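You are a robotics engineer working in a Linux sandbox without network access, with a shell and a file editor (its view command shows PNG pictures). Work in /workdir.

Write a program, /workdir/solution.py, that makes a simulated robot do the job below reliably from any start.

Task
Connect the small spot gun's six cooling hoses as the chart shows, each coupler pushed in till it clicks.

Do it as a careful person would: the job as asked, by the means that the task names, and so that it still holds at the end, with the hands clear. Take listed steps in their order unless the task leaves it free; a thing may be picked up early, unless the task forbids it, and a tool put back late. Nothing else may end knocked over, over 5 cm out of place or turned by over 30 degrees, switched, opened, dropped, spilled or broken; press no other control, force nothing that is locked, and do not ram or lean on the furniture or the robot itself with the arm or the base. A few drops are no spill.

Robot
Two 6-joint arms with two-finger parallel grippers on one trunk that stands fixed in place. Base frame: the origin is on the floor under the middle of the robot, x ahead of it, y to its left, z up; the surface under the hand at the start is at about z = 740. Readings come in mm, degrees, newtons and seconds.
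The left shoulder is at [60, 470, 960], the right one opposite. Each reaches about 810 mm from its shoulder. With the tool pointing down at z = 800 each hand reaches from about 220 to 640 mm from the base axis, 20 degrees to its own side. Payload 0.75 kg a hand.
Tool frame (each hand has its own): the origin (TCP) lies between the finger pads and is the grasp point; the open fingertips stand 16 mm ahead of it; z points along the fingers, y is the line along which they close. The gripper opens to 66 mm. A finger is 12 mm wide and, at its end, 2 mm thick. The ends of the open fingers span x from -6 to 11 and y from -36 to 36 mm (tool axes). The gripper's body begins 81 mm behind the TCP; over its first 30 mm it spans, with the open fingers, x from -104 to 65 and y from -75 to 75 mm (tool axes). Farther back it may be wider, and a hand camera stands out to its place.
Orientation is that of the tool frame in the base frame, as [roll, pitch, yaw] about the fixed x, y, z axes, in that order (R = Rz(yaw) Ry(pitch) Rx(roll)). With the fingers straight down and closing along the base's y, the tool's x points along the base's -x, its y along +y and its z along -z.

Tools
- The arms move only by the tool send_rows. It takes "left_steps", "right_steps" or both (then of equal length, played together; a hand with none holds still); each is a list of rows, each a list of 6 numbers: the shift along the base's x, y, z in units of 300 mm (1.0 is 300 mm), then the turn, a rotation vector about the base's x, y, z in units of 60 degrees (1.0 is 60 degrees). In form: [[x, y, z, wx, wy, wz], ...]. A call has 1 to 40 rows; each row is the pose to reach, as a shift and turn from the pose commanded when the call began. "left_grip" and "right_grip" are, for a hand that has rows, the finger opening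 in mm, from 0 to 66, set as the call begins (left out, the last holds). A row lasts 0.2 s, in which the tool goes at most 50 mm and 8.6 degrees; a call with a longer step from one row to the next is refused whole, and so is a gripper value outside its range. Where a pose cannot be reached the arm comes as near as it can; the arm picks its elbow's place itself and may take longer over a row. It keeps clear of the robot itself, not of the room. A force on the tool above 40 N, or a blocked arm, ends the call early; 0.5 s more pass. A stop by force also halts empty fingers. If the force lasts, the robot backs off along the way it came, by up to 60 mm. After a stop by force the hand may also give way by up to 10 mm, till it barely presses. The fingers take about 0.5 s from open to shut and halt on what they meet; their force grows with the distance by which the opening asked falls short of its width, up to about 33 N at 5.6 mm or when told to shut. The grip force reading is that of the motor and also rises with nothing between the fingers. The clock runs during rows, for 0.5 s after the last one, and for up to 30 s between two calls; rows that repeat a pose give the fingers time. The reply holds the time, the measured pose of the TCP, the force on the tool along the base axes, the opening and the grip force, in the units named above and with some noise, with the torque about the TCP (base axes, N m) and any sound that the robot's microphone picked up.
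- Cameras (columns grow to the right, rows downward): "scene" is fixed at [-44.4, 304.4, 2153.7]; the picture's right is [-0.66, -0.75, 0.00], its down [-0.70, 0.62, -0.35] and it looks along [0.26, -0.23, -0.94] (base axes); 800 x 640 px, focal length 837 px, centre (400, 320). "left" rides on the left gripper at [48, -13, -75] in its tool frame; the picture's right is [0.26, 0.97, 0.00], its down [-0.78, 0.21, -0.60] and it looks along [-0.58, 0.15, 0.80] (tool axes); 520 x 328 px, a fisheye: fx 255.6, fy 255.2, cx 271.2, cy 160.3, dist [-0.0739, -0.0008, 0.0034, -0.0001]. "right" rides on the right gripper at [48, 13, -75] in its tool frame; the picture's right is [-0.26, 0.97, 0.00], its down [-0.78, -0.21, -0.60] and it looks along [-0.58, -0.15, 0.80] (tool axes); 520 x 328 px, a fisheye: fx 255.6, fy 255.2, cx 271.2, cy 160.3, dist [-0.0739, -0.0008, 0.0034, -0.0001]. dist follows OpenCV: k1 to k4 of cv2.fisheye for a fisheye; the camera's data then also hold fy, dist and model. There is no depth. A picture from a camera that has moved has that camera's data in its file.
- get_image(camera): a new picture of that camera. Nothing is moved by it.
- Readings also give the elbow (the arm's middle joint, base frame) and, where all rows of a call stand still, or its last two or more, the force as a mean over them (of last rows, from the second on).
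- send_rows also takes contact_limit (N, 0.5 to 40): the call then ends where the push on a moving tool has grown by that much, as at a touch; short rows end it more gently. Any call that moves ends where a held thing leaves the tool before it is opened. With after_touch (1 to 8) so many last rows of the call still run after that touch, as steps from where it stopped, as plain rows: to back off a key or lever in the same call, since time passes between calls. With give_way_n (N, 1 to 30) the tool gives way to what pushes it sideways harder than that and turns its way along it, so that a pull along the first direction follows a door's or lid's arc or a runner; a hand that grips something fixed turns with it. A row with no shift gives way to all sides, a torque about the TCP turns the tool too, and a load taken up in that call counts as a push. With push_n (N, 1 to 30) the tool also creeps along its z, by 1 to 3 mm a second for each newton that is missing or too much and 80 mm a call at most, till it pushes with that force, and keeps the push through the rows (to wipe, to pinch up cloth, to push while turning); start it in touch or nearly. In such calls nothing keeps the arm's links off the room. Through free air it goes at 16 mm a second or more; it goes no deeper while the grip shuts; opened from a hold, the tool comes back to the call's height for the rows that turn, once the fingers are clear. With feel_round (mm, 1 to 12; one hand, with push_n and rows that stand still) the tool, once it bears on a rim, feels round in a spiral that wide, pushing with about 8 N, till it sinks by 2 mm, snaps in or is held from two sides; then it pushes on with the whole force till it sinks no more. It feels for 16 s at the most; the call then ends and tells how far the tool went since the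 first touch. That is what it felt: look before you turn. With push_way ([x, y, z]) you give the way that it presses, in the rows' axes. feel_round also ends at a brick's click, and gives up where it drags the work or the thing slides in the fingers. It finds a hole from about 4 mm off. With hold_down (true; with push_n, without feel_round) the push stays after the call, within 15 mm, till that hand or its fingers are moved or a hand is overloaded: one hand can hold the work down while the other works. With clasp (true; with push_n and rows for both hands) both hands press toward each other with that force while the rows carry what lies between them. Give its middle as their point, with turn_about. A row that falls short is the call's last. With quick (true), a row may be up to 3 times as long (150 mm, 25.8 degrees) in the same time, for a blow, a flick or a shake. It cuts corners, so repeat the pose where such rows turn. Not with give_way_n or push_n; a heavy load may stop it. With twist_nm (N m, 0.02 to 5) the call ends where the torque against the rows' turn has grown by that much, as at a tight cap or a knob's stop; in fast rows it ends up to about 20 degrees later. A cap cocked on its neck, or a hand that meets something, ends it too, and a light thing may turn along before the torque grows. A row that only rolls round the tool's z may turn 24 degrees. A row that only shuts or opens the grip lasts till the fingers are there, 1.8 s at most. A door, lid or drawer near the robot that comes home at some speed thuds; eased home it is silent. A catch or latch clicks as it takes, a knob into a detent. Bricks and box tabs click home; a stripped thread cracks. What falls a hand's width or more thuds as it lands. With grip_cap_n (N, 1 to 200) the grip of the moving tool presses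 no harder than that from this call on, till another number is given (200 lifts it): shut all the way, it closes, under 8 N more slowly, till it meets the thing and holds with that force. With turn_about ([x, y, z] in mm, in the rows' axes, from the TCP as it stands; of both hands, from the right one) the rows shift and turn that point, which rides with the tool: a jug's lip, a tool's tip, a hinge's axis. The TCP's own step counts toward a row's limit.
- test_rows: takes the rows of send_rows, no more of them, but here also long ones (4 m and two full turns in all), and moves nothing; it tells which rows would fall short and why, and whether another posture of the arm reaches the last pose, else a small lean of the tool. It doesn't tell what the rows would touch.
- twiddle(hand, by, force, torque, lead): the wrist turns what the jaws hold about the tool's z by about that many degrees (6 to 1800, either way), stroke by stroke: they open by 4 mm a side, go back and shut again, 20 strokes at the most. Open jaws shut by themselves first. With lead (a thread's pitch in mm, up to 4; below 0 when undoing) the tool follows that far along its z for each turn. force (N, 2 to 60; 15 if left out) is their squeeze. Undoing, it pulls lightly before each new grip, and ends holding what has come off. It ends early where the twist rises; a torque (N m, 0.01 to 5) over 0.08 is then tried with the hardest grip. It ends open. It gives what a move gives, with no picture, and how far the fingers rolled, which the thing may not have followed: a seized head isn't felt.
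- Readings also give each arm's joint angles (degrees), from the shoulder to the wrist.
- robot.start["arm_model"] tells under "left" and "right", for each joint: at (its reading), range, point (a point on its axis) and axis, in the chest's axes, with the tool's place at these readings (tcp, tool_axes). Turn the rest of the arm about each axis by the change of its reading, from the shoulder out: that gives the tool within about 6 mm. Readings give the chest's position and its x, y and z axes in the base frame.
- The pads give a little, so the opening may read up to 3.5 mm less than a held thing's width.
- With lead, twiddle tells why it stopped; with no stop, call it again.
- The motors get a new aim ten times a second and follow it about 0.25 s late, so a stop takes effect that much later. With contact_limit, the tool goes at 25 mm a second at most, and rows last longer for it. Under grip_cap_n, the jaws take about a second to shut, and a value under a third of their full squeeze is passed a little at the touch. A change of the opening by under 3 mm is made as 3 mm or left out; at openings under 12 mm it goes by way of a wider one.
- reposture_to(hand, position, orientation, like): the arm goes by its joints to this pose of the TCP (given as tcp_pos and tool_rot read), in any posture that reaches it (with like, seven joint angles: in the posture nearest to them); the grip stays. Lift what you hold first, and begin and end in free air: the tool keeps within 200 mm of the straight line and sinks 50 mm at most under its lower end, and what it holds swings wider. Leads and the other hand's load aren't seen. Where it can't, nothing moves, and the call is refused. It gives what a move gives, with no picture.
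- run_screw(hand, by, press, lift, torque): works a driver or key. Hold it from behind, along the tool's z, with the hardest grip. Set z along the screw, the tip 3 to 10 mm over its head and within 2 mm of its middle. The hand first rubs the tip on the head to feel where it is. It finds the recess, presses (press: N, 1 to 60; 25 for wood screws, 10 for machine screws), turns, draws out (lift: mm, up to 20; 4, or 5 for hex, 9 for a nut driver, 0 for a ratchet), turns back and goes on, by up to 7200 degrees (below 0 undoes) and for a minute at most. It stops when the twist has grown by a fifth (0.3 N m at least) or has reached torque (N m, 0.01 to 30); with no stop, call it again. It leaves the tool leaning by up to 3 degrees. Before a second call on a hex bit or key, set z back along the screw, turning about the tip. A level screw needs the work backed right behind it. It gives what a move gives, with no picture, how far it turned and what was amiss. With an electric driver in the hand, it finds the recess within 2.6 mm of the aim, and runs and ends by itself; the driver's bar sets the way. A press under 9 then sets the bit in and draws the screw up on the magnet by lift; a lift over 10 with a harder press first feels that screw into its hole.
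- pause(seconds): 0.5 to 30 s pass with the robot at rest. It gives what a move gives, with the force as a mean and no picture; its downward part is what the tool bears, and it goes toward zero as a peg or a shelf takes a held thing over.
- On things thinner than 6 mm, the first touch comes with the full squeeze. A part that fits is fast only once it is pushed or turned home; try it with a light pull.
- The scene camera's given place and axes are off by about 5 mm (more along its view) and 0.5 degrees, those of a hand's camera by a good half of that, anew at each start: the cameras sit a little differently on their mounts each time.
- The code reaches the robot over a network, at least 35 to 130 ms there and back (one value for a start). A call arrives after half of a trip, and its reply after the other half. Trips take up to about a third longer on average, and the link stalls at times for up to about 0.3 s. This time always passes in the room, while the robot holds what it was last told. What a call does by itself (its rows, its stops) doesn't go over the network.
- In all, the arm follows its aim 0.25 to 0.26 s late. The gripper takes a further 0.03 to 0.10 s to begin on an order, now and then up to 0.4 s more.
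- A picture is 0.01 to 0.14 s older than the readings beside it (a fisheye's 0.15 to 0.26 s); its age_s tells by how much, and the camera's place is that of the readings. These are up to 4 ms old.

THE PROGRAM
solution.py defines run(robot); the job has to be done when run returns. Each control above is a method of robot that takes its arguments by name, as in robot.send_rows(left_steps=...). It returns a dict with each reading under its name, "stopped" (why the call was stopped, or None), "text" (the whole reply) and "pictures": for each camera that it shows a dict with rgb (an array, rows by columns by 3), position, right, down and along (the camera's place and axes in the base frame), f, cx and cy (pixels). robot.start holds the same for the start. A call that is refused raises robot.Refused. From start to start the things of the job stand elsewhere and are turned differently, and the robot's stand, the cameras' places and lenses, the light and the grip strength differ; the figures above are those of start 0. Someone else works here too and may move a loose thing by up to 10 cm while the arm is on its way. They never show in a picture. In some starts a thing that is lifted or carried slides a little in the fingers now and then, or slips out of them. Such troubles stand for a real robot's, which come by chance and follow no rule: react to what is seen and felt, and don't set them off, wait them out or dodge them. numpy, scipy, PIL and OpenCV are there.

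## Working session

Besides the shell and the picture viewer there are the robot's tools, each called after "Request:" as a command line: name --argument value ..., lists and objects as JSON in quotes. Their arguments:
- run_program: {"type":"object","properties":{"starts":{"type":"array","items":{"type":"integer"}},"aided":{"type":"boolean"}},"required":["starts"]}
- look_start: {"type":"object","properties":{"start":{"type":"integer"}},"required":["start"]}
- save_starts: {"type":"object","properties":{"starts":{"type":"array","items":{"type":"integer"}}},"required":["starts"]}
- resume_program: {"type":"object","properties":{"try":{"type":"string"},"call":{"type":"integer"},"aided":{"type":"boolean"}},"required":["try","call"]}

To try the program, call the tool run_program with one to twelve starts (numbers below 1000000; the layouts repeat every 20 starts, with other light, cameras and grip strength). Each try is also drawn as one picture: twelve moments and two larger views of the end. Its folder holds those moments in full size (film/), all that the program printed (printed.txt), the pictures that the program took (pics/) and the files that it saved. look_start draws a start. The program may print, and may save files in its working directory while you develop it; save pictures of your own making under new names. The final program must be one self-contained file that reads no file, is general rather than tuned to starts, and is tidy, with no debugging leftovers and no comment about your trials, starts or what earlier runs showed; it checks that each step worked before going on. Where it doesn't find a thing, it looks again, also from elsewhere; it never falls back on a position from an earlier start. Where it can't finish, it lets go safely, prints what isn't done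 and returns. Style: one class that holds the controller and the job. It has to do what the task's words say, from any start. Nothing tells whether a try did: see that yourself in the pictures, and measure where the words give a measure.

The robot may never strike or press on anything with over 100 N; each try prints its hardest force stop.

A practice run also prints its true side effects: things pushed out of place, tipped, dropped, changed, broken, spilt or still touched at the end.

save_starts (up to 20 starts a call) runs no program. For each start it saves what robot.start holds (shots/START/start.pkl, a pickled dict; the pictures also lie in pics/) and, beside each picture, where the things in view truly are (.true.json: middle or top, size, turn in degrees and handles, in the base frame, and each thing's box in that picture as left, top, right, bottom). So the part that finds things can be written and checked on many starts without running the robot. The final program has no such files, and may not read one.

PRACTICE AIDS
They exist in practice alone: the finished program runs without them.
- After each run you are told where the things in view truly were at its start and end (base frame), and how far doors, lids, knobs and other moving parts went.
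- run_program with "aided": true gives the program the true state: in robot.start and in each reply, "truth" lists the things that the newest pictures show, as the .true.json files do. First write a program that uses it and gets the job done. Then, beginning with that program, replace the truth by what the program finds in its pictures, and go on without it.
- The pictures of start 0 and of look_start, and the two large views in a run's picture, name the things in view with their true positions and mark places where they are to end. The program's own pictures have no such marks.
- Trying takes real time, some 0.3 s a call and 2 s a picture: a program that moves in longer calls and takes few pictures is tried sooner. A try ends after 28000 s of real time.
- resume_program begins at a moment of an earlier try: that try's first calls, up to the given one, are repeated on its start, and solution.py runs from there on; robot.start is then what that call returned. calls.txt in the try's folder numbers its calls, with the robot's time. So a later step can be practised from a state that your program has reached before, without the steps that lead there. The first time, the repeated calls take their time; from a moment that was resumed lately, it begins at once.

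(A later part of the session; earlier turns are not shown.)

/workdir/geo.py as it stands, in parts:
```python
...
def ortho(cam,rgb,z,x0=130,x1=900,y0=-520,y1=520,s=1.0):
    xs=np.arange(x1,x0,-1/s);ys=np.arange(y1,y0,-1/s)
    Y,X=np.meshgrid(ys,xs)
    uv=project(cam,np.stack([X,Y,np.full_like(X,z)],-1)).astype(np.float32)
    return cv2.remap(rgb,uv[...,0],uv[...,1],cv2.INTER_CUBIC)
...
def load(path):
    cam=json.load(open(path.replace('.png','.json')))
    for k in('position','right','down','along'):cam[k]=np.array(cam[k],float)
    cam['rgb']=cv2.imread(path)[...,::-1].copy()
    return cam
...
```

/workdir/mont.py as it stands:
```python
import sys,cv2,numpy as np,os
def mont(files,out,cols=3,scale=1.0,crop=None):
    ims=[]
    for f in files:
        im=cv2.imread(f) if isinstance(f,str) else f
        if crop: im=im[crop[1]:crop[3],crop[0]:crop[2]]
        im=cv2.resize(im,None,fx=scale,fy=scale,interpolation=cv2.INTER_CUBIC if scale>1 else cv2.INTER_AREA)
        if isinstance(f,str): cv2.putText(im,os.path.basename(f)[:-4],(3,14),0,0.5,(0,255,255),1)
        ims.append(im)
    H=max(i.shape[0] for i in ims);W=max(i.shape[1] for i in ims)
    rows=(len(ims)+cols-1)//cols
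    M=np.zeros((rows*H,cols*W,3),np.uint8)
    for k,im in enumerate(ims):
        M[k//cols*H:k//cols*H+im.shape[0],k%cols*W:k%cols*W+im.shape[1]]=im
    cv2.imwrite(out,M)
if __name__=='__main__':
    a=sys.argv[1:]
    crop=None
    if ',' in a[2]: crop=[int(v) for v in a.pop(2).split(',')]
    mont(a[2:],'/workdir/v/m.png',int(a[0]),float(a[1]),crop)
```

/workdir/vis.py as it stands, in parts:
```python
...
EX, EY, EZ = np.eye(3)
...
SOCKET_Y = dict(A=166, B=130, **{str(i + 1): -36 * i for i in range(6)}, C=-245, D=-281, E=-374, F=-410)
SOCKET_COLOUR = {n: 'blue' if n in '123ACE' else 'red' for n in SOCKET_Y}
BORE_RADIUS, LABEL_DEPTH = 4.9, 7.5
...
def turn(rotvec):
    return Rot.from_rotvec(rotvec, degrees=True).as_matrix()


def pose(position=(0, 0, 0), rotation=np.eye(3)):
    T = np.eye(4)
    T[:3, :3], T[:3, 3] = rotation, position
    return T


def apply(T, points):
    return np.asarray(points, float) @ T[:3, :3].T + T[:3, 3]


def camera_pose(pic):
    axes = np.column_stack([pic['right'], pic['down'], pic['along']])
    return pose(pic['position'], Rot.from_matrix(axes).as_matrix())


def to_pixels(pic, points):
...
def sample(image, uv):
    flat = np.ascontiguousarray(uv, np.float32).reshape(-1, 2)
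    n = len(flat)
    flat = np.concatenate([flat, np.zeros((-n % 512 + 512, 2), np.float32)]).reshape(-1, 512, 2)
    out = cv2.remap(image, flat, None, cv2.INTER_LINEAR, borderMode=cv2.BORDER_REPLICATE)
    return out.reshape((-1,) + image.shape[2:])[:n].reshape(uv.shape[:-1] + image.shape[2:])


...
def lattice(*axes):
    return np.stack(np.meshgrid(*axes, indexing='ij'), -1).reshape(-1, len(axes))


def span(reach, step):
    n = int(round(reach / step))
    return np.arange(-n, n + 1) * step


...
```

View /workdir/v/a.png

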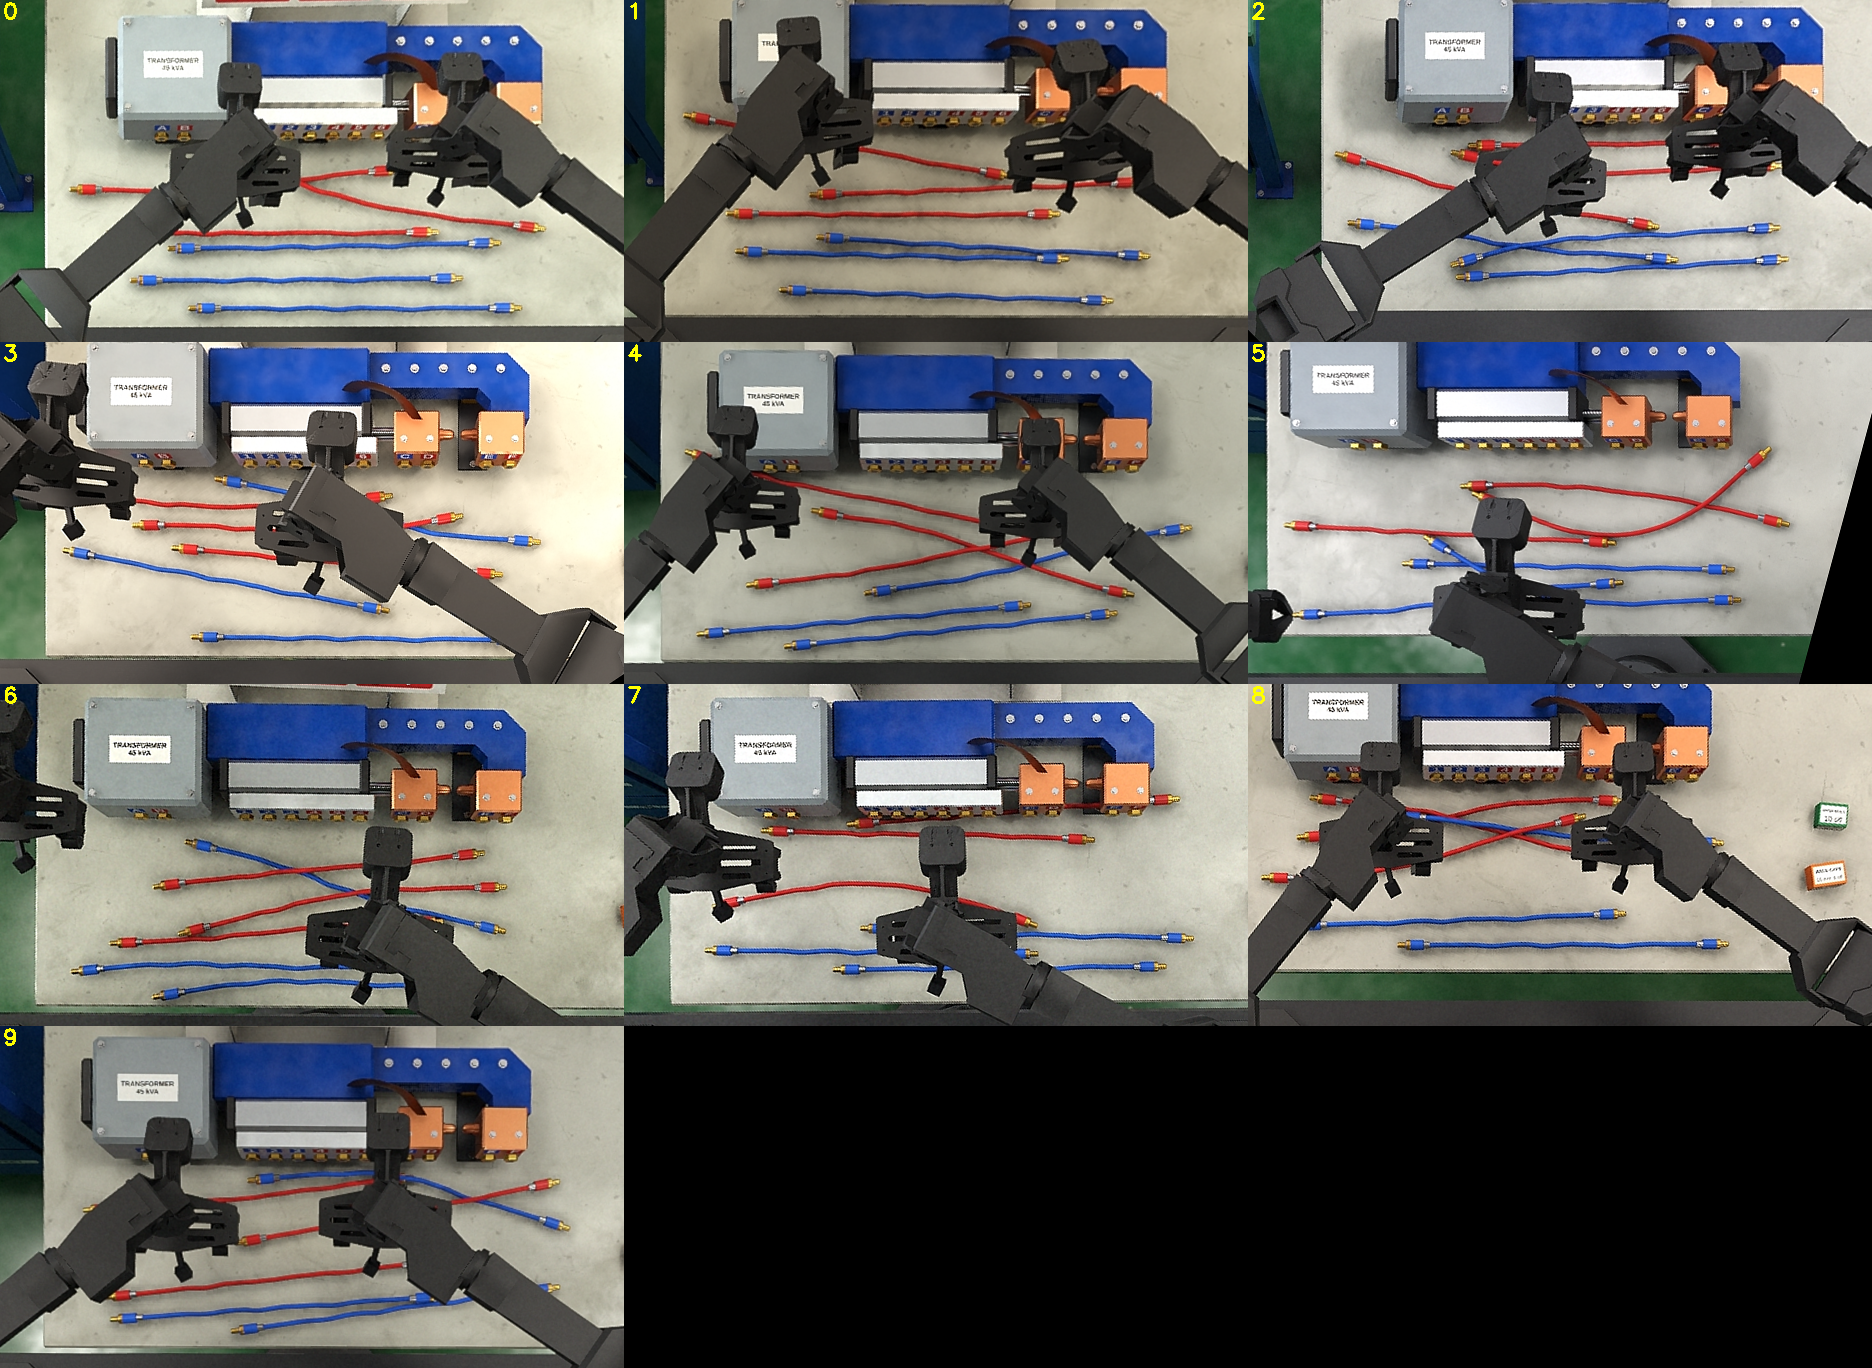

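View /workdir/start0/pics/000_scene.png

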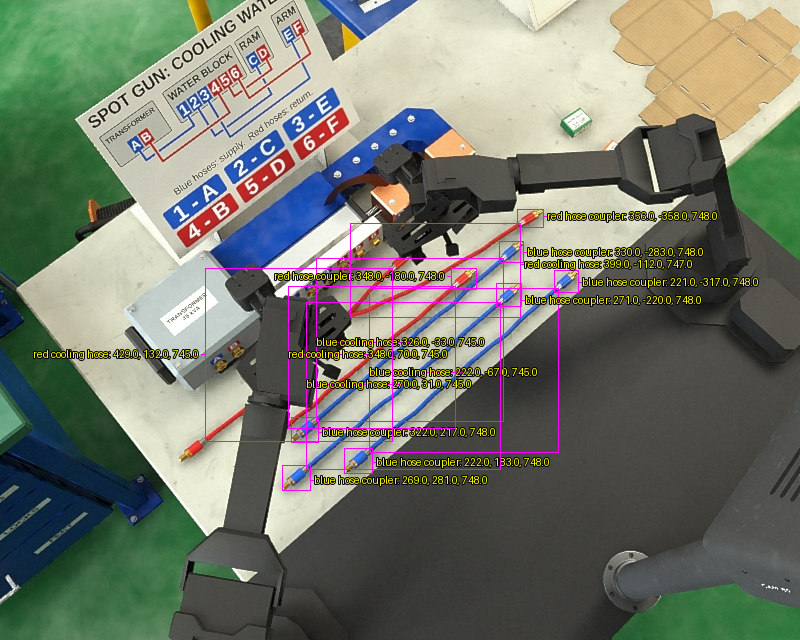

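```bash
cd /workdir; cat > t5.py <<'E'
from geo import *
from mont import mont
ims=[]
for s in range(20):
    p=load(f'shots/{s}/pics/000_scene.png')
    o=ortho(p,p['rgb'],748,180,560,-480,480,1.0).astype(np.float32)
    t=np.median(o.reshape(-1,3)[o.reshape(-1,3).min(1)>np.percentile(o.min(2),45)],0)
    n=o/t;R,G,B=np.moveaxis(n,-1,0)
    red=R-G-abs(G-B);blue=B-np.maximum(R,G);brass=np.minimum(R,G)-B-np.maximum(0,R-G-.25)
    f=lambda m,k:np.percentile(m[80:][m[80:]>.15],k).round(2)
    print(s,p['position'].round(),round(p['f']),t.round(),f(red,80),f(blue,80),f(brass,80))
    if s in(3,5):
        ims+=[o[...,::-1].astype(np.uint8),(np.clip(np.dstack([blue/.6,brass/.5,red/.7]),0,1)*255).astype(np.uint8)]
mont(ims,'v/a.png',2,1)
E
python3 t5.py
```

```text
0 [ -44.  304. 2154.] 837 [210. 210. 189.] 0.69 0.56 0.36
1 [  96.  228. 1856.] 597 [169. 159. 136.] 0.68 0.58 0.4
2 [ -59.  332. 2157.] 833 [197. 195. 185.] 0.72 0.54 0.36
3 [ 118. -130. 1862.] 673 [226. 215. 193.] 0.73 0.58 0.39
4 [  82.    5. 2238.] 865 [163. 162. 147.] 0.72 0.61 0.39
5 [ 286. -321. 1849.] 714 [192. 191. 184.] 0.73 0.61 0.37
6 [ 241.  -68. 1892.] 580 [179. 178. 159.] 0.73 0.58 0.35
7 [ 255. -128. 1882.] 608 [190. 189. 176.] 0.7 0.6 0.37
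8 [  44.  180. 2183.] 813 [191. 183. 166.] 0.73 0.59 0.37
9 [ 188.  -42. 1874.] 627 [165. 161. 146.] 0.71 0.6 0.39
10 [ 129.   55. 1853.] 642 [185. 180. 155.] 0.68 0.59 0.35
11 [ 260. -247. 1855.] 660 [216. 207. 181.] 0.79 0.64 0.37
12 [ -14.  162. 2173.] 800 [162. 153. 130.] 0.69 0.57 0.37
13 [-122.   98. 2142.] 879 [230. 222. 198.] 0.77 0.59 0.32
14 [ -30.  -56. 1831.] 682 [173. 165. 144.] 0.77 0.62 0.4
15 [   5.  266. 2166.] 806 [227. 230. 221.] 0.74 0.55 0.32
16 [  54. -182. 2175.] 848 [169. 165. 145.] 0.74 0.62 0.4
17 [ 175.   48. 1863.] 527 [187. 192. 193.] 0.73 0.56 0.37
18 [ 245.  140. 1889.] 607 [177. 172. 156.] 0.72 0.58 0.39
19 [ 292. -252. 1818.] 672 [224. 215. 192.] 0.71 0.59 0.36
```

View /workdir/v/a.png

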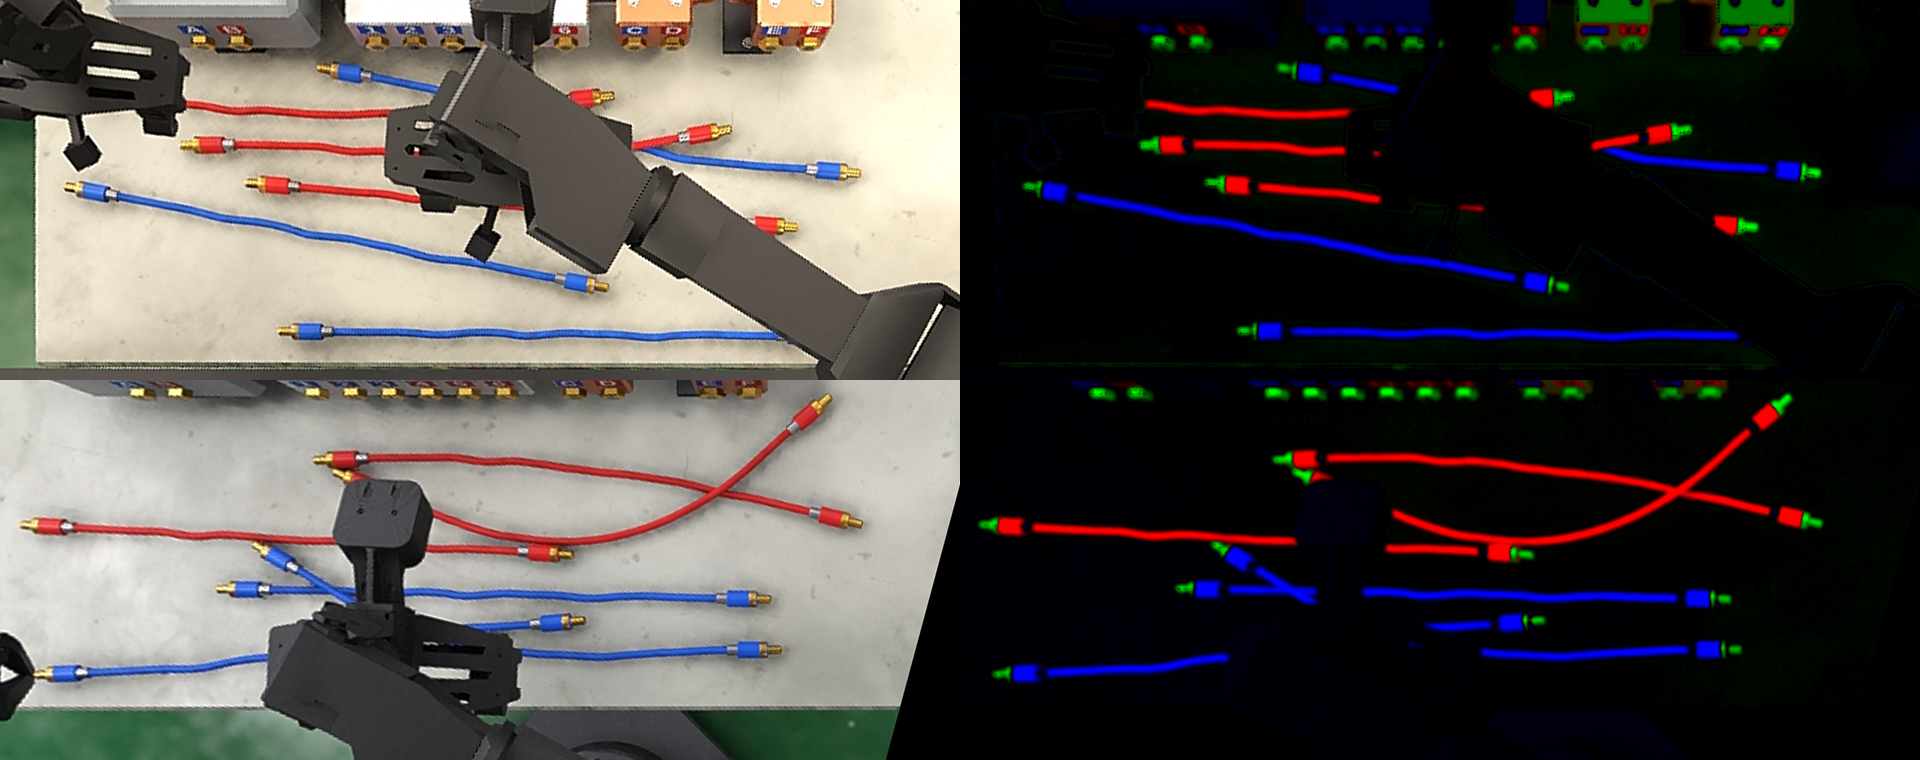

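```bash
cd /workdir; cat > scene.py <<'E'
from vis import *
TABLE_Z=740; LYING_Z=748.5; SOCKET_Z=802

def colour_maps(pic):
    """How red, blue and brassy each pixel is (0 to 1), with the table's colour taken as white."""
    if 'maps' not in pic:
        rgb = pic['rgb'].astype(np.float32)
        spots = apply(np.linalg.inv(camera_pose(pic)), lattice(np.arange(240, 470, 6), np.arange(-400, 400, 6), [TABLE_Z]))
        uv = to_pixels(pic, spots)
        table = sample(rgb, uv[((uv > 0) & (uv < rgb.shape[1::-1])).all(1)])
        white = np.median(table[table.min(1) >= np.median(table.min(1))], 0)
        r, g, b = np.moveaxis(rgb / white, -1, 0)
        maps = dict(red=(r - g - abs(g - b)) / .65, blue=(b - np.maximum(r, g)) / .52,
                    brass=(np.minimum(r, g) - b - np.maximum(r - g - .25, 0)) / .35)
        pic['maps'] = {name: np.clip(m, 0, 1) for name, m in maps.items()}
    return pic['maps']


def seen(pic, name, points):
    """The colour map's value at points of the room."""
    uv = to_pixels(pic, apply(np.linalg.inv(camera_pose(pic)), points))
    return sample(colour_maps(pic)[name], uv) * ((uv > 0) & (uv < pic['rgb'].shape[1::-1])).all(-1)


def find_gun(pic):
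    def scores(x, y, yaw):
        total = 0
        for name, offset in SOCKET_Y.items():
            at = np.stack([x - offset * np.sin(yaw), y + offset * np.cos(yaw), np.full_like(x, SOCKET_Z)], -1)
            brass = lambda *shift: seen(pic, 'brass', at + shift)
            blob = (brass(0, -7, 0) + brass(0, 7, 0) + brass(3, 0, 10) + brass(0, 0, -8) - 2 * brass(0, -18, 0) - 2 * brass(0, 18, 0)) / 4
            label = sum(seen(pic, SOCKET_COLOUR[name], at + [LABEL_DEPTH, side, 25]) for side in (-8, 8)) / 2
            total = total + blob + .5 * label
        return total / len(SOCKET_Y)
    grid = lattice(np.arange(420., 640, 4), np.arange(-50., 330, 4), np.radians(span(9, 1.5)))
    best = grid[scores(*grid.T).argmax()]
    grid = best + lattice(span(5, .5), span(4, .5), np.radians(span(1.5, .25)))
    score = scores(*grid.T)
    x, y, yaw = grid[score.argmax()]
    return pose([x, y, SOCKET_Z], turn(EZ * np.degrees(yaw))), score.max()
E
cat > t6.py <<'E'
from scene import *
from geo import load
from mont import mont
import time,pickle
np.set_printoptions(precision=1,suppress=True)
Gs={};ims=[]
for s in range(20):
    p=load(f'shots/{s}/pics/000_scene.png');t=time.time()
    G,sc=find_gun(p);Gs[s]=G
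    print(s,G[:2,3],np.degrees(np.arctan2(G[1,0],G[0,0])).round(1),round(sc,2),round(time.time()-t,1))
pickle.dump(Gs,open('Gs.pkl','wb'))
def view(p,G,pts): return sample(p['rgb'],to_pixels(p,apply(np.linalg.inv(camera_pose(p))@G,pts)))[...,::-1].copy()
for s in(5,6,3,13):
    p=load(f'shots/{s}/pics/000_scene.png');G=Gs[s]
    Z,Y=np.meshgrid(np.arange(110,-70,-.5),np.arange(300,-500,-.5),indexing='ij')
    im=view(p,G,np.stack([Y*0+8,Y,Z],-1))
    for y in range(-500,300,50): cv2.putText(im,str(y),((300-y)*2-10,12),0,.4,(0,255,255));cv2.line(im,((300-y)*2,14),((300-y)*2,24),(0,255,255))
    for z in range(-60,110,20): cv2.putText(im,str(z),(2,(110-z)*2+4),0,.4,(0,255,255));cv2.line(im,(30,(110-z)*2),(45,(110-z)*2),(0,255,255))
    ims.append(im)
mont(ims,'v/a.png',1,1)
E
python3 t6.py
```

```text
0 [470.5  88. ] 0.2 0.5 0.4
1 [495.5  94.5] -0.2 0.44 0.4
2 [498.   38.5] 0.2 0.48 0.3
3 [495.5  92. ] -0.2 0.69 0.3
4 [492.5  99. ] 0.0 0.65 0.3
5 [532.  139.5] 0.0 0.76 0.4
6 [484. 101.] -0.5 0.72 0.3
7 [488.5  90. ] 0.5 0.66 0.4
8 [542.5 206. ] -0.2 0.64 0.3
9 [484.5  93. ] 0.0 0.59 0.3
10 [497.  189.5] -0.5 0.59 0.4
11 [532.   40.5] 0.0 0.77 0.4
12 [482. 146.] 0.0 0.51 0.3
13 [534.5 144. ] -0.5 0.62 0.3
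14 [488.  79.] -0.5 0.47 0.4
15 [481.   87.5] 0.5 0.6 0.3
16 [500.  90.] -0.2 0.63 0.4
17 [492.5  88.5] 0.2 0.68 0.3
18 [479.5  88.5] 0.2 0.69 0.4
19 [545.5 139. ] 0.0 0.67 0.3
```

View /workdir/v/a.png

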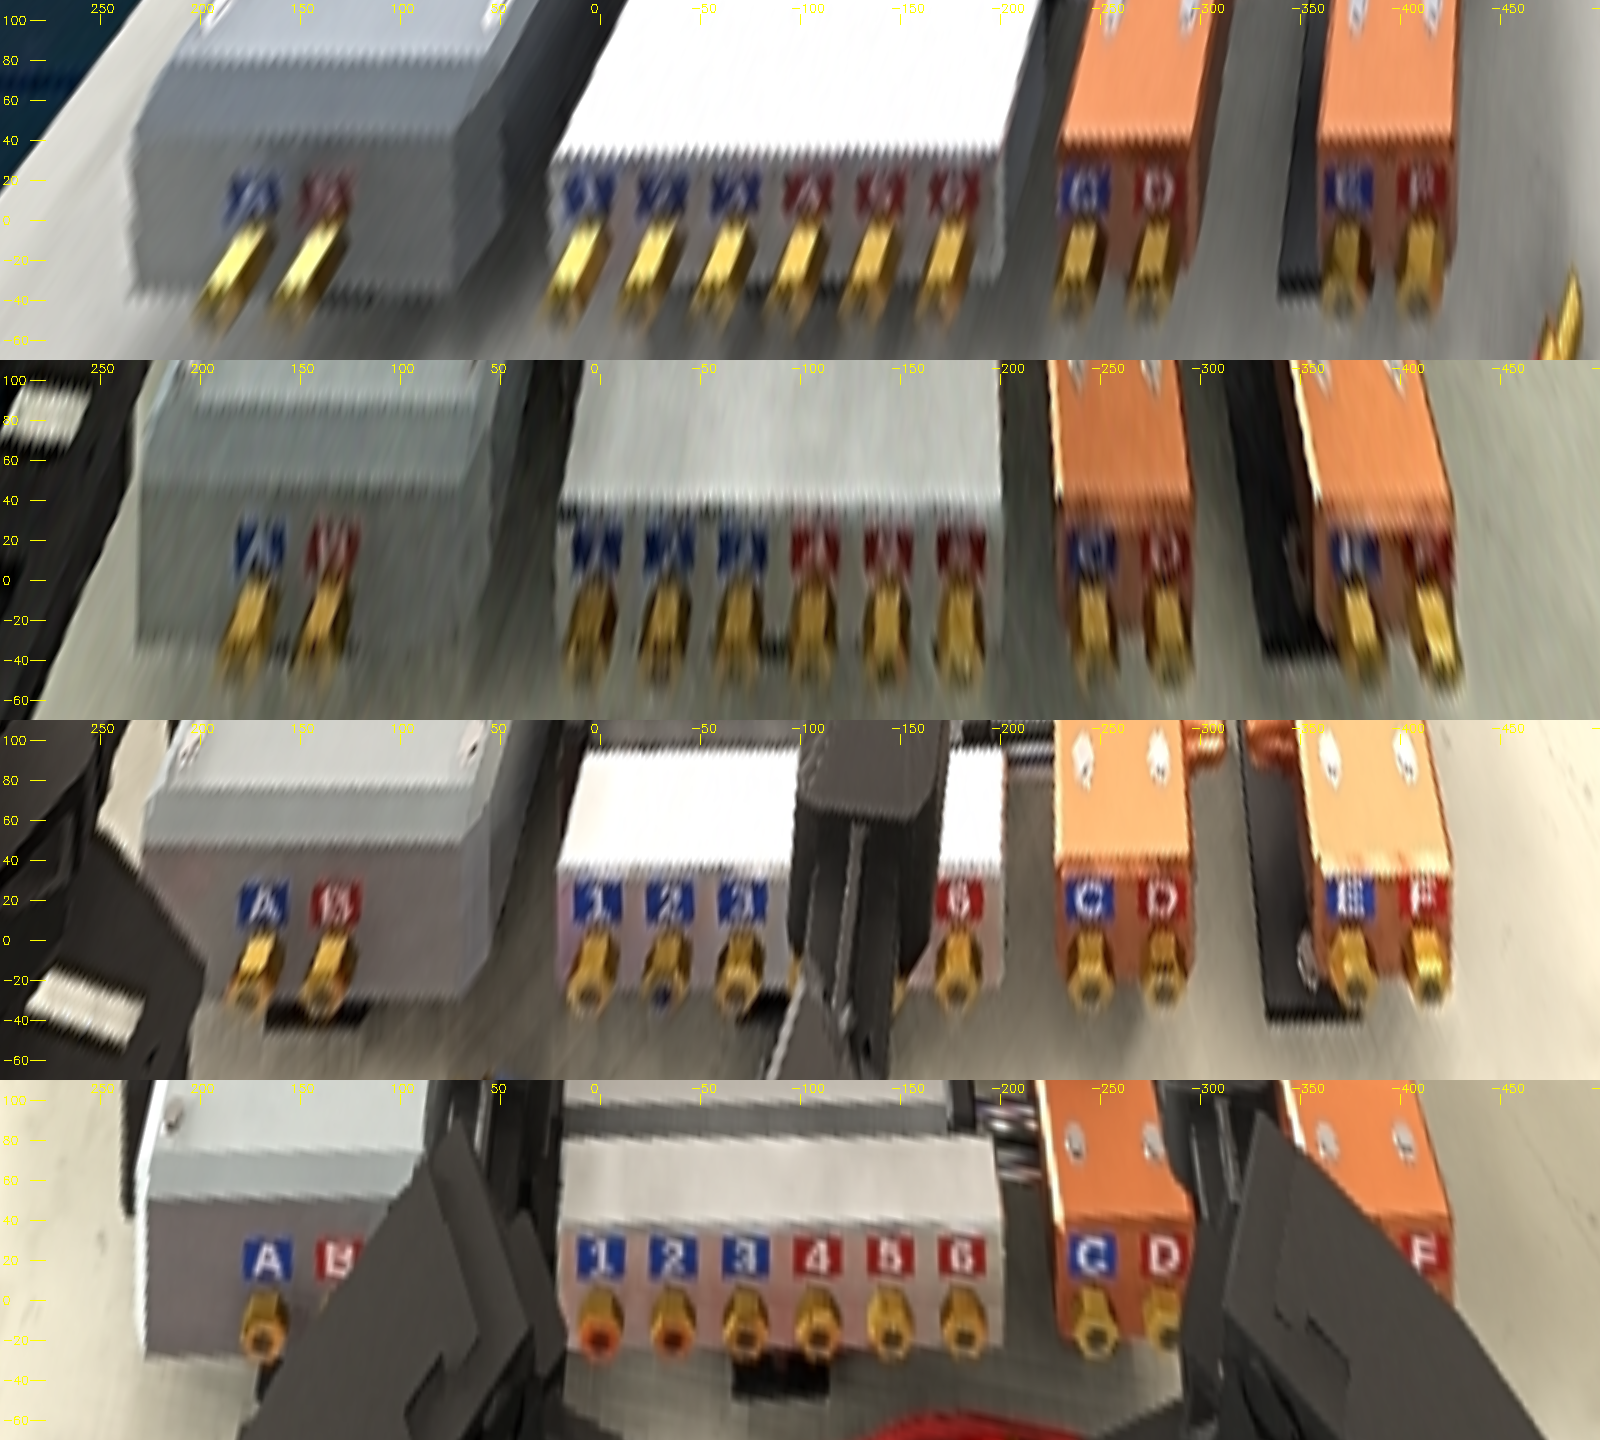

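```bash
cd /workdir; cat >> scene.py <<'E'


def heading(yaw):
    return np.stack([np.cos(yaw), np.sin(yaw), np.zeros_like(yaw)], -1)


def hide_gun(pic, gun):
    """Blank the gun out of the colour maps; 'cover' tells where it may hide a hose."""
    corners = apply(gun, lattice([-2, 400], [-432, 258], [-30, 85]))
    hull = cv2.convexHull(to_pixels(pic, apply(np.linalg.inv(camera_pose(pic)), corners)).astype(np.int32))
    maps = colour_maps(pic)
    maps['cover'] = cv2.fillConvexPoly(np.zeros_like(maps['red']), hull, 1)
    for name in CHANNELS:
        maps[name] *= 1 - maps['cover']
    for colour, other in (('red', 'blue'), ('blue', 'red')):
        maps['over ' + colour] = cv2.dilate(np.maximum.reduce([maps[other], maps['brass'], maps['cover']]), np.ones((3, 3)))


def coupler_scores(pic, colour, places):
    """How well a lying coupler fits at each (x, y, yaw)."""
    axis, side = heading(places[:, 2]), heading(places[:, 2] + np.pi / 2)
    centre = np.column_stack([places[:, :2], np.full(len(places), LYING_Z)])

    def mean(name, along, across):
        return np.mean([seen(pic, name, centre + s * axis + t * side) for s in along for t in across], 0)
    body = mean(colour, (-12, -4, 3), (-6, 0, 6)) - .3 * mean(colour, (-10, 0), (-12, 12))
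    brass = (mean('brass', (11,), (-5, 0, 5)) + 2 * mean('brass', (19, 25), (-1.5, 1.5))) / 3
    neck = mean(colour, (-30, -35), (-2, 2)) - mean(colour, (-21, -19), (-2, 2))
    return np.minimum(.4 * body + .35 * brass + .25 * neck, 2 * np.minimum(body, brass))


def find_couplers(pic, colour):
    """Lying couplers of a colour, best first: (pose, score)."""
    spots = lattice(np.arange(130., 640, 2.5), np.arange(-600., 600, 2.5), [LYING_Z])
    spots = spots[seen(pic, colour, spots) > .5]
    spots = spots[np.max([seen(pic, 'brass', spots + r * heading(a)) for a in np.radians(np.arange(0, 360, 15))
                          for r in (11, 22)], 0, initial=0) > .35]
    places = np.column_stack([np.repeat(spots[:, :2], 36, 0), np.tile(np.radians(np.arange(0, 360, 10)), len(spots))])
    scores, found = coupler_scores(pic, colour, places), []
    while len(found) < 9 and scores.max(initial=0) > .4:
        near = places[scores.argmax()] + lattice(span(2, .5), span(2, .5), np.radians(span(9, 1.5)))
        fine = coupler_scores(pic, colour, near)
        x, y, yaw = near[fine.argmax()]
        found.append((pose([x, y, LYING_Z], turn(EZ * np.degrees(yaw))), fine.max()))
        scores[np.hypot(places[:, 0] - x, places[:, 1] - y) < 13] = 0
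    return found
E
cat > t6.py <<'E'
from scene import *
from geo import load
from mont import mont
import time,pickle,json
np.set_printoptions(precision=1,suppress=True,linewidth=200)
Gs=pickle.load(open('Gs.pkl','rb'))
for s in range(20):
    p=load(f'shots/{s}/pics/000_scene.png');t=time.time();hide_gun(p,Gs[s])
    tr=json.load(open(f'shots/{s}/pics/000_scene.true.json'))['things'];out=[];E=[]
    for c in('red','blue'):
        T=np.array([t['centre'] for t in tr if t['name']==c+' hose coupler'])
        for P,sc in find_couplers(p,c):
            d=P[:2,3]-T[:,:2];k=np.linalg.norm(d,axis=1).argmin()
            out.append((d[k],sc,c,P))
    m=np.median([o[0] for o in out],0)
    print(s,'off',m,' '.join(f"{o[1]:.2f}"+('' if np.linalg.norm(o[0]-m)<6 else f"!{o[2][0]}{o[3][:2,3].round()}") for o in out),round(time.time()-t,1))
E
python3 t6.py
```

```text
0 off [-13.5  -3.5] 0.94!r[406. 376.] 0.88 0.88 0.85 0.86 0.83 0.82 0.82 0.82 0.2
1 off [9.  3.5] 0.94 0.92 0.82 0.81!r[525. 394.] 0.73!r[432. -98.] 0.86 0.81 0.79 0.79 0.78 0.76 0.46!b[ 299. -226.] 0.1
2 off [12.  -2.5] 0.91 0.95 0.85 0.65 0.81 0.89 0.80 0.80 0.81 0.80 0.56!b[ 328. -156.] 0.50!b[ 326. -144.] 0.47!b[ 332. -168.] 0.2
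3 off [9.8 3. ] 0.94!r[ 427. -222.] 0.91!r[416. 272.] 0.92 0.69 0.65 0.89 0.85 0.91 0.83 0.77 0.1
4 off [4.5 9.5] 0.93 0.92 0.96 0.90 0.91 0.91 0.88 0.78 0.88 0.1
5 off [-4.5  1. ] 0.97!r[ 526. -328.] 0.97 0.89 0.87 0.88 0.48!r[398. -66.] 0.43!r[404. 236.] 0.91 0.87 0.84 0.82 0.78 0.85 0.1
6 off [-2.5 15.5] 0.94 0.89 0.88!r[386. 238.] 0.90!r[ 437. -258.] 0.85 0.45!r[296. 228.] 0.91 0.77 0.76 0.80 0.1
7 off [4.  0.2] 0.92 0.83 0.62!r[ 328. -142.] 0.59 0.51 0.88 0.88 0.85 0.85 0.61!b[ 304. -148.] 0.52 0.46!b[ 308. -170.] 0.1
8 off [ 7.  17.5] 0.91 0.85 0.78!r[527. -79.] 0.73 0.59!r[467. 414.] 0.86 0.89 0.87 0.42 0.1
9 off [-1.5  2.8] 0.96 0.82 0.79 0.90 0.86 0.90 0.85 0.52 0.1
10 off [11.2  0.8] 0.88!r[458. -37.] 0.85 0.90 0.67 0.54!r[471. 214.] 0.45!r[472. 192.] 0.43!r[451. 460.] 0.87 0.86 0.83 0.86 0.86 0.61!b[ 259. -256.] 0.44!b[ 262. -142.] 0.1
11 off [-5.   2.5] 0.95!r[ 466. -290.] 0.98 0.94 0.87 0.89!r[500. 210.] 0.86 0.93 0.93 0.89 0.86 0.76 0.46!b[ 359. -258.] 0.43!b[ 358. -232.] 0.1
12 off [-3.5  5.5] 0.76 0.72 0.57!r[470. 360.] 0.48!r[ 396. -227.] 0.87 0.87 0.84 0.81 0.78 0.1
13 off [-2.5  4.5] 0.94!r[519. 396.] 0.87!r[408. -90.] 0.89 0.81 0.63 0.86 0.85 0.84 0.76 0.80 0.77 0.1
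14 off [ 2. -8.] 0.96 0.93!r[298. 231.] 0.90 0.94 0.92 0.91 0.87 0.83 0.83 0.91 0.1
15 off [-3.5 -6. ] 0.93!r[453. 324.] 0.94 0.90 0.47!r[ 402. -174.] 0.79 0.79 0.76 0.76 0.80 0.63!b[268. 280.] 0.44!b[ 324. -149.] 0.1
16 off [13.   1.2] 0.95!r[ 416. -291.] 0.91 0.95 0.77 0.84 0.82 0.83 0.85 0.1
17 off [ 5.5 -2.5] 0.91 0.87 0.77 0.79 0.50!r[ 354. -224.] 0.88 0.88 0.75 0.78 0.1
18 off [-7.5 -3.5] 0.91 0.94 0.85 0.79 0.83 0.1
19 off [ 9.  -0.5] 0.96 0.94 0.86 0.90!r[ 489. -146.] 0.87 0.84!r[482. 352.] 0.94 0.79 0.78 0.80 0.61 0.57 0.45!b[350. 144.] 0.42!b[ 404. -232.] 0.1
```

```bash
cd /workdir; python3 - <<'E'
s=open('scene.py').read()
s=s.replace("""/ .35)
        pic['maps']""","""/ .35,
                    dark=(.5 - np.maximum.reduce([r, g, b])) / .1)
        pic['maps']""")
s=s.replace("[maps[other], maps['brass'], maps['cover']]","[maps[name] for name in (other, 'brass', 'dark', 'cover')]")
s+='''

STUB, HOSE_LENGTH, STEP = 27, 446, 5


def hose_height(distance):
    """Height of a hose at that distance from a seated coupler."""
    k = np.clip(distance / 170, 0, 1)
    return 745 + (SOCKET_Z - 745) * (1 - k * k * (3 - 2 * k))


def follow(pic, colour, start, seated, goals):
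    """Cheapest courses of a hose from the coupler at pose start: {goal's index or None: (cost, points)}.

    seated tells whether the (start, goal) couplers sit in sockets.
    """
    turns = np.radians([-22, -13, -7, -3, 0, 3, 7, 13, 22])
    at = apply(start, [[-STUB, 0, 0]])
    yaw, cost, bend = np.array([np.arctan2(-start[1, 0], -start[0, 0])]), np.zeros(1), np.zeros(1)
    trail, best = [(at, np.zeros(1, int))], {}
    slack = 4 + 7 * sum(seated)

    def keep(key, totals, tail):
        i = totals.argmin()
        if totals[i] < best.get(key, [np.inf])[0]:
            total, points = totals[i], list(tail)
            for layer, parents in trail[::-1]:
                points.append(layer[i])
                i = parents[i]
            best[key] = total, np.array([start[:3, 3]] + points[::-1])

    for length in range(STEP, HOSE_LENGTH + 4 * slack, STEP):
        z = max(hose_height(length if seated[0] else np.inf), hose_height(HOSE_LENGTH - length if seated[1] else np.inf))
        parent, change = np.repeat(np.arange(len(at)), len(turns)), np.tile(turns, len(at))
        yaw = yaw[parent] + change
        at = at[parent] + heading(yaw) * np.sqrt(max(STEP ** 2 - (z - at[0, 2]) ** 2, 9))
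        at[:, 2] = z
        cut = seen(pic, colour, at + np.array([-7, -2.2, 2.2, 7])[:, None, None] * heading(yaw + np.pi / 2))
        ridge = (cut[1] + cut[2]) / 4 + np.maximum(cut[1] - cut[0], cut[2] - cut[3]) / 2
        misfit = 1 - np.maximum(ridge, .45 * seen(pic, 'over ' + colour, at))
        cost = cost[parent] + 2 * misfit ** 2 + (change / .28) ** 2 + ((change - bend[parent]) / .2) ** 2
        order = np.argsort(cost)
        cells = np.column_stack([at[order, :2] / 1.5, yaw[order] / .07]).astype(int) @ [1, 10 ** 4, 10 ** 8]
        alive = order[np.sort(np.unique(cells, return_index=True)[1])[:600]]
        at, yaw, cost, bend = at[alive], yaw[alive], cost[alive], .6 * bend[parent[alive]] + .4 * change[alive]
        trail.append((at, parent[alive]))
        if abs(length - HOSE_LENGTH) < STEP / 2:
            keep(None, cost, [])
        for k, goal in enumerate(goals if length > HOSE_LENGTH - 4 * slack else ()):
            ahead, aside, _ = apply(np.linalg.inv(goal), at).T
            ahead, skew = -STUB - ahead, 1 - heading(yaw) @ goal[:3, 0]
            totals = (cost * HOSE_LENGTH / length + (aside / 2.5) ** 2 + 20 * skew
                      + ((length + ahead - HOSE_LENGTH) / slack) ** 2)
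            keep(k, np.where((ahead > -2) & (ahead < 8) & (abs(aside) < 8), totals, np.inf), [goal[:3, 3]])
    return best


class Hose:
    def __init__(self, colour, cost, path, ends):
        self.colour, self.cost, self.path, self.ends = colour, cost, path, ends


def seated_pose(gun, name):
    return gun @ pose([-15, SOCKET_Y[name], 0])


def trace_hoses(pic, colour, gun, plugged):
    """The likeliest sets of three hoses of a colour, best first: (cost, hoses)."""
    ends = [(seated_pose(gun, n), .9, n) for n in plugged if SOCKET_COLOUR[n] == colour]
    n = len(ends)
    ends += [(T, score, None) for T, score in find_couplers(pic, colour)]
    options = []
    for i, (T, score, name) in enumerate(ends):
        later = range(i + 1, len(ends))
        for into_socket in ({j < n for j in later} | {False}):
            others = [j for j in later if (j < n) == into_socket]
            courses = follow(pic, colour, T, (i < n, into_socket), [ends[j][0] for j in others])
            for k, (cost, path) in courses.items():
                if k is not None or not into_socket:
                    pair = [i] if k is None else [i, others[k]]
                    options.append((cost - sum(30 * (ends[j][1] - .4) for j in pair), pair, path))
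    options = sorted(options, key=lambda o: o[0])[:45]
    cells = [set((p[:, :2] // 6 @ [1, 1000]).tolist()) for *_, p in options]
    sets = []
    for trio in itertools.combinations(range(len(options)), 3):
        used = sum((options[k][1] for k in trio), [])
        if len(set(used)) == len(used):
            shared = sum(len(cells[k]) for k in trio) - len(set.union(*(cells[k] for k in trio)))
            sets.append((sum(options[k][0] for k in trio) + .3 * shared + 100 * len(set(range(n)) - set(used)), trio))
    return [(total, [Hose(colour, options[k][0], options[k][2], [ends[j] for j in options[k][1]]) for k in trio])
            for total, trio in sorted(sets)[:12]]
'''
s=s.replace("from vis import *","from vis import *\nimport itertools")
open('scene.py','w').write(s)
E
cat > sdbg.py <<'E'
from scene import *
from geo import load,ortho
from mont import mont
def show(p,hoses,label='',S=.62,x0=130,x1=600):
    o=ortho(p,p['rgb'],748,x0,x1,-500,500,S)[...,::-1].copy()
    c=np.array(p['position'])
    cols=[(0,255,255),(0,255,0),(255,0,255)]
    for k,h in enumerate(hoses):
        P=c+(h.path-c)*((748-c[2])/(h.path[:,2]-c[2]))[:,None]
        uv=np.column_stack([(500-P[:,1])*S,(x1-P[:,0])*S])
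        cv2.polylines(o,[(uv*16).astype(np.int32)],False,cols[k%3],1,cv2.LINE_AA,4)
        for e,u in zip(h.ends,(uv[0],uv[-1])): cv2.circle(o,tuple(u.astype(int)),9,cols[k%3],1,cv2.LINE_AA)
    cv2.putText(o,label,(3,16),0,.55,(0,255,255),2)
    return o
E
cat > t6.py <<'E'
from sdbg import *
import time,pickle,json
np.set_printoptions(precision=1,suppress=True,linewidth=200)
Gs=pickle.load(open('Gs.pkl','rb'));ims=[]
for s in range(12):
    p=load(f'shots/{s}/pics/000_scene.png');t=time.time();hide_gun(p,Gs[s]);H=[];lab=str(s)
    for c in('red','blue'):
        S=trace_hoses(p,c,Gs[s],[])
        if S:H+=S[0][1];lab+=f' {c[0]} '+' '.join(f'{h.cost:.0f}' for h in S[0][1])+f' m{S[1][0]-S[0][0] if len(S)>1 else 99:.0f}'
    print(lab,round(time.time()-t,1))
    ims.append(show(p,H,lab))
mont(ims,'v/a.png',3,1)
E
python3 t6.py
```

```text
0 r -0 2 18 m99 b -20 -20 -18 m12 2.1
1 r -23 3 13 m9 b -18 -17 -9 m11 2.6
2 r 14 25 30 m13 b -14 -14 -2 m12 2.8
3 r 3 20 26 m10 b -18 -8 1 m11 2.1
4 r -9 -9 -9 m99 b -24 -23 -1 m11 1.9
5 r -27 -12 -8 m0 b -18 -3 5 m12 2.8
6 r -18 -14 3 m13 b -4 4 9 m11 2.2
7 r 2 6 9 m6 b -1 7 13 m5 2.6
8 r 6 9 13 m3 b -9 -7 -6 m2 2.0
9 r -3 5 18 m99 b -13 -11 3 m1 1.8
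10 r -3 -2 7 m1 b -19 -13 9 m6 3.1
11 r -27 -27 -20 m13 b -15 7 15 m10 3.1
```

View /workdir/v/a.png

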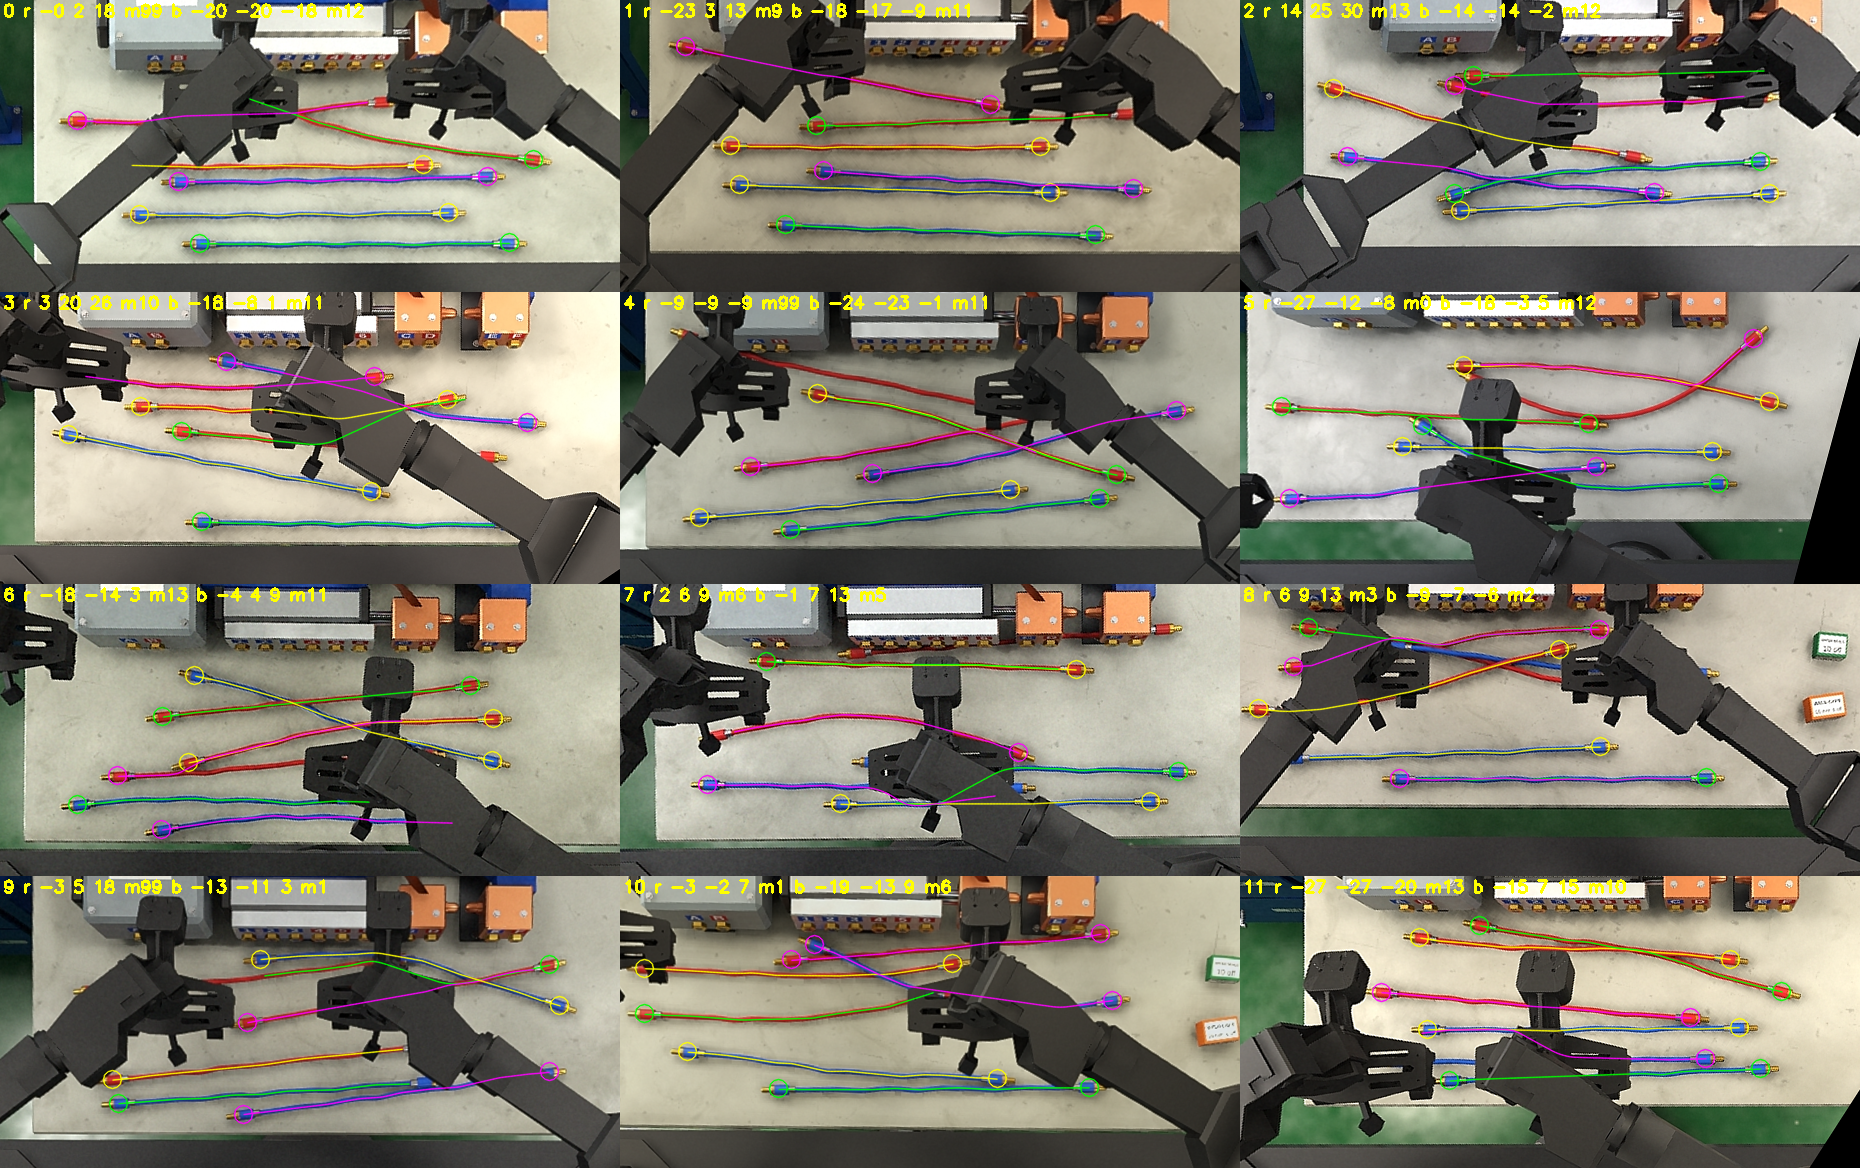

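```bash
cd /workdir; python3 mont.py 3 1.2 shots/0/pics/000_left.png shots/5/pics/000_left.png shots/11/pics/000_left.png shots/0/pics/000_right.png shots/5/pics/000_right.png shots/11/pics/000_right.png $(ls runs/006_start0/pics/*left.png | head -6); ls runs/006_start0/pics/*.png runs/005_start0/pics/*.png | tr '\n' ' '
```

```text
runs/005_start0/pics/000_left.png runs/005_start0/pics/000_right.png runs/005_start0/pics/000_scene.png runs/005_start0/pics/004_left.png runs/005_start0/pics/012_left.png runs/005_start0/pics/019_left.png runs/005_start0/pics/021_left.png runs/005_start0/pics/023_left.png runs/005_start0/pics/025_left.png runs/005_start0/pics/027_left.png runs/005_start0/pics/030_left.png runs/005_start0/pics/032_left.png runs/005_start0/pics/033_scene.png runs/005_start0/pics/035_left.png runs/005_start0/pics/036_scene.png runs/005_start0/pics/038_left.png runs/005_start0/pics/040_right.png runs/006_start0/pics/000_left.png runs/006_start0/pics/000_right.png runs/006_start0/pics/000_scene.png runs/006_start0/pics/004_left.png runs/006_start0/pics/008_left.png runs/006_start0/pics/010_left.png runs/006_start0/pics/013_left.png runs/006_start0/pics/014_scene.png runs/006_start0/pics/016_left.png runs/006_start0/pics/017_scene.png runs/006_start0/pics/019_left.png runs/006_start0/pics/021_right.png 
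```

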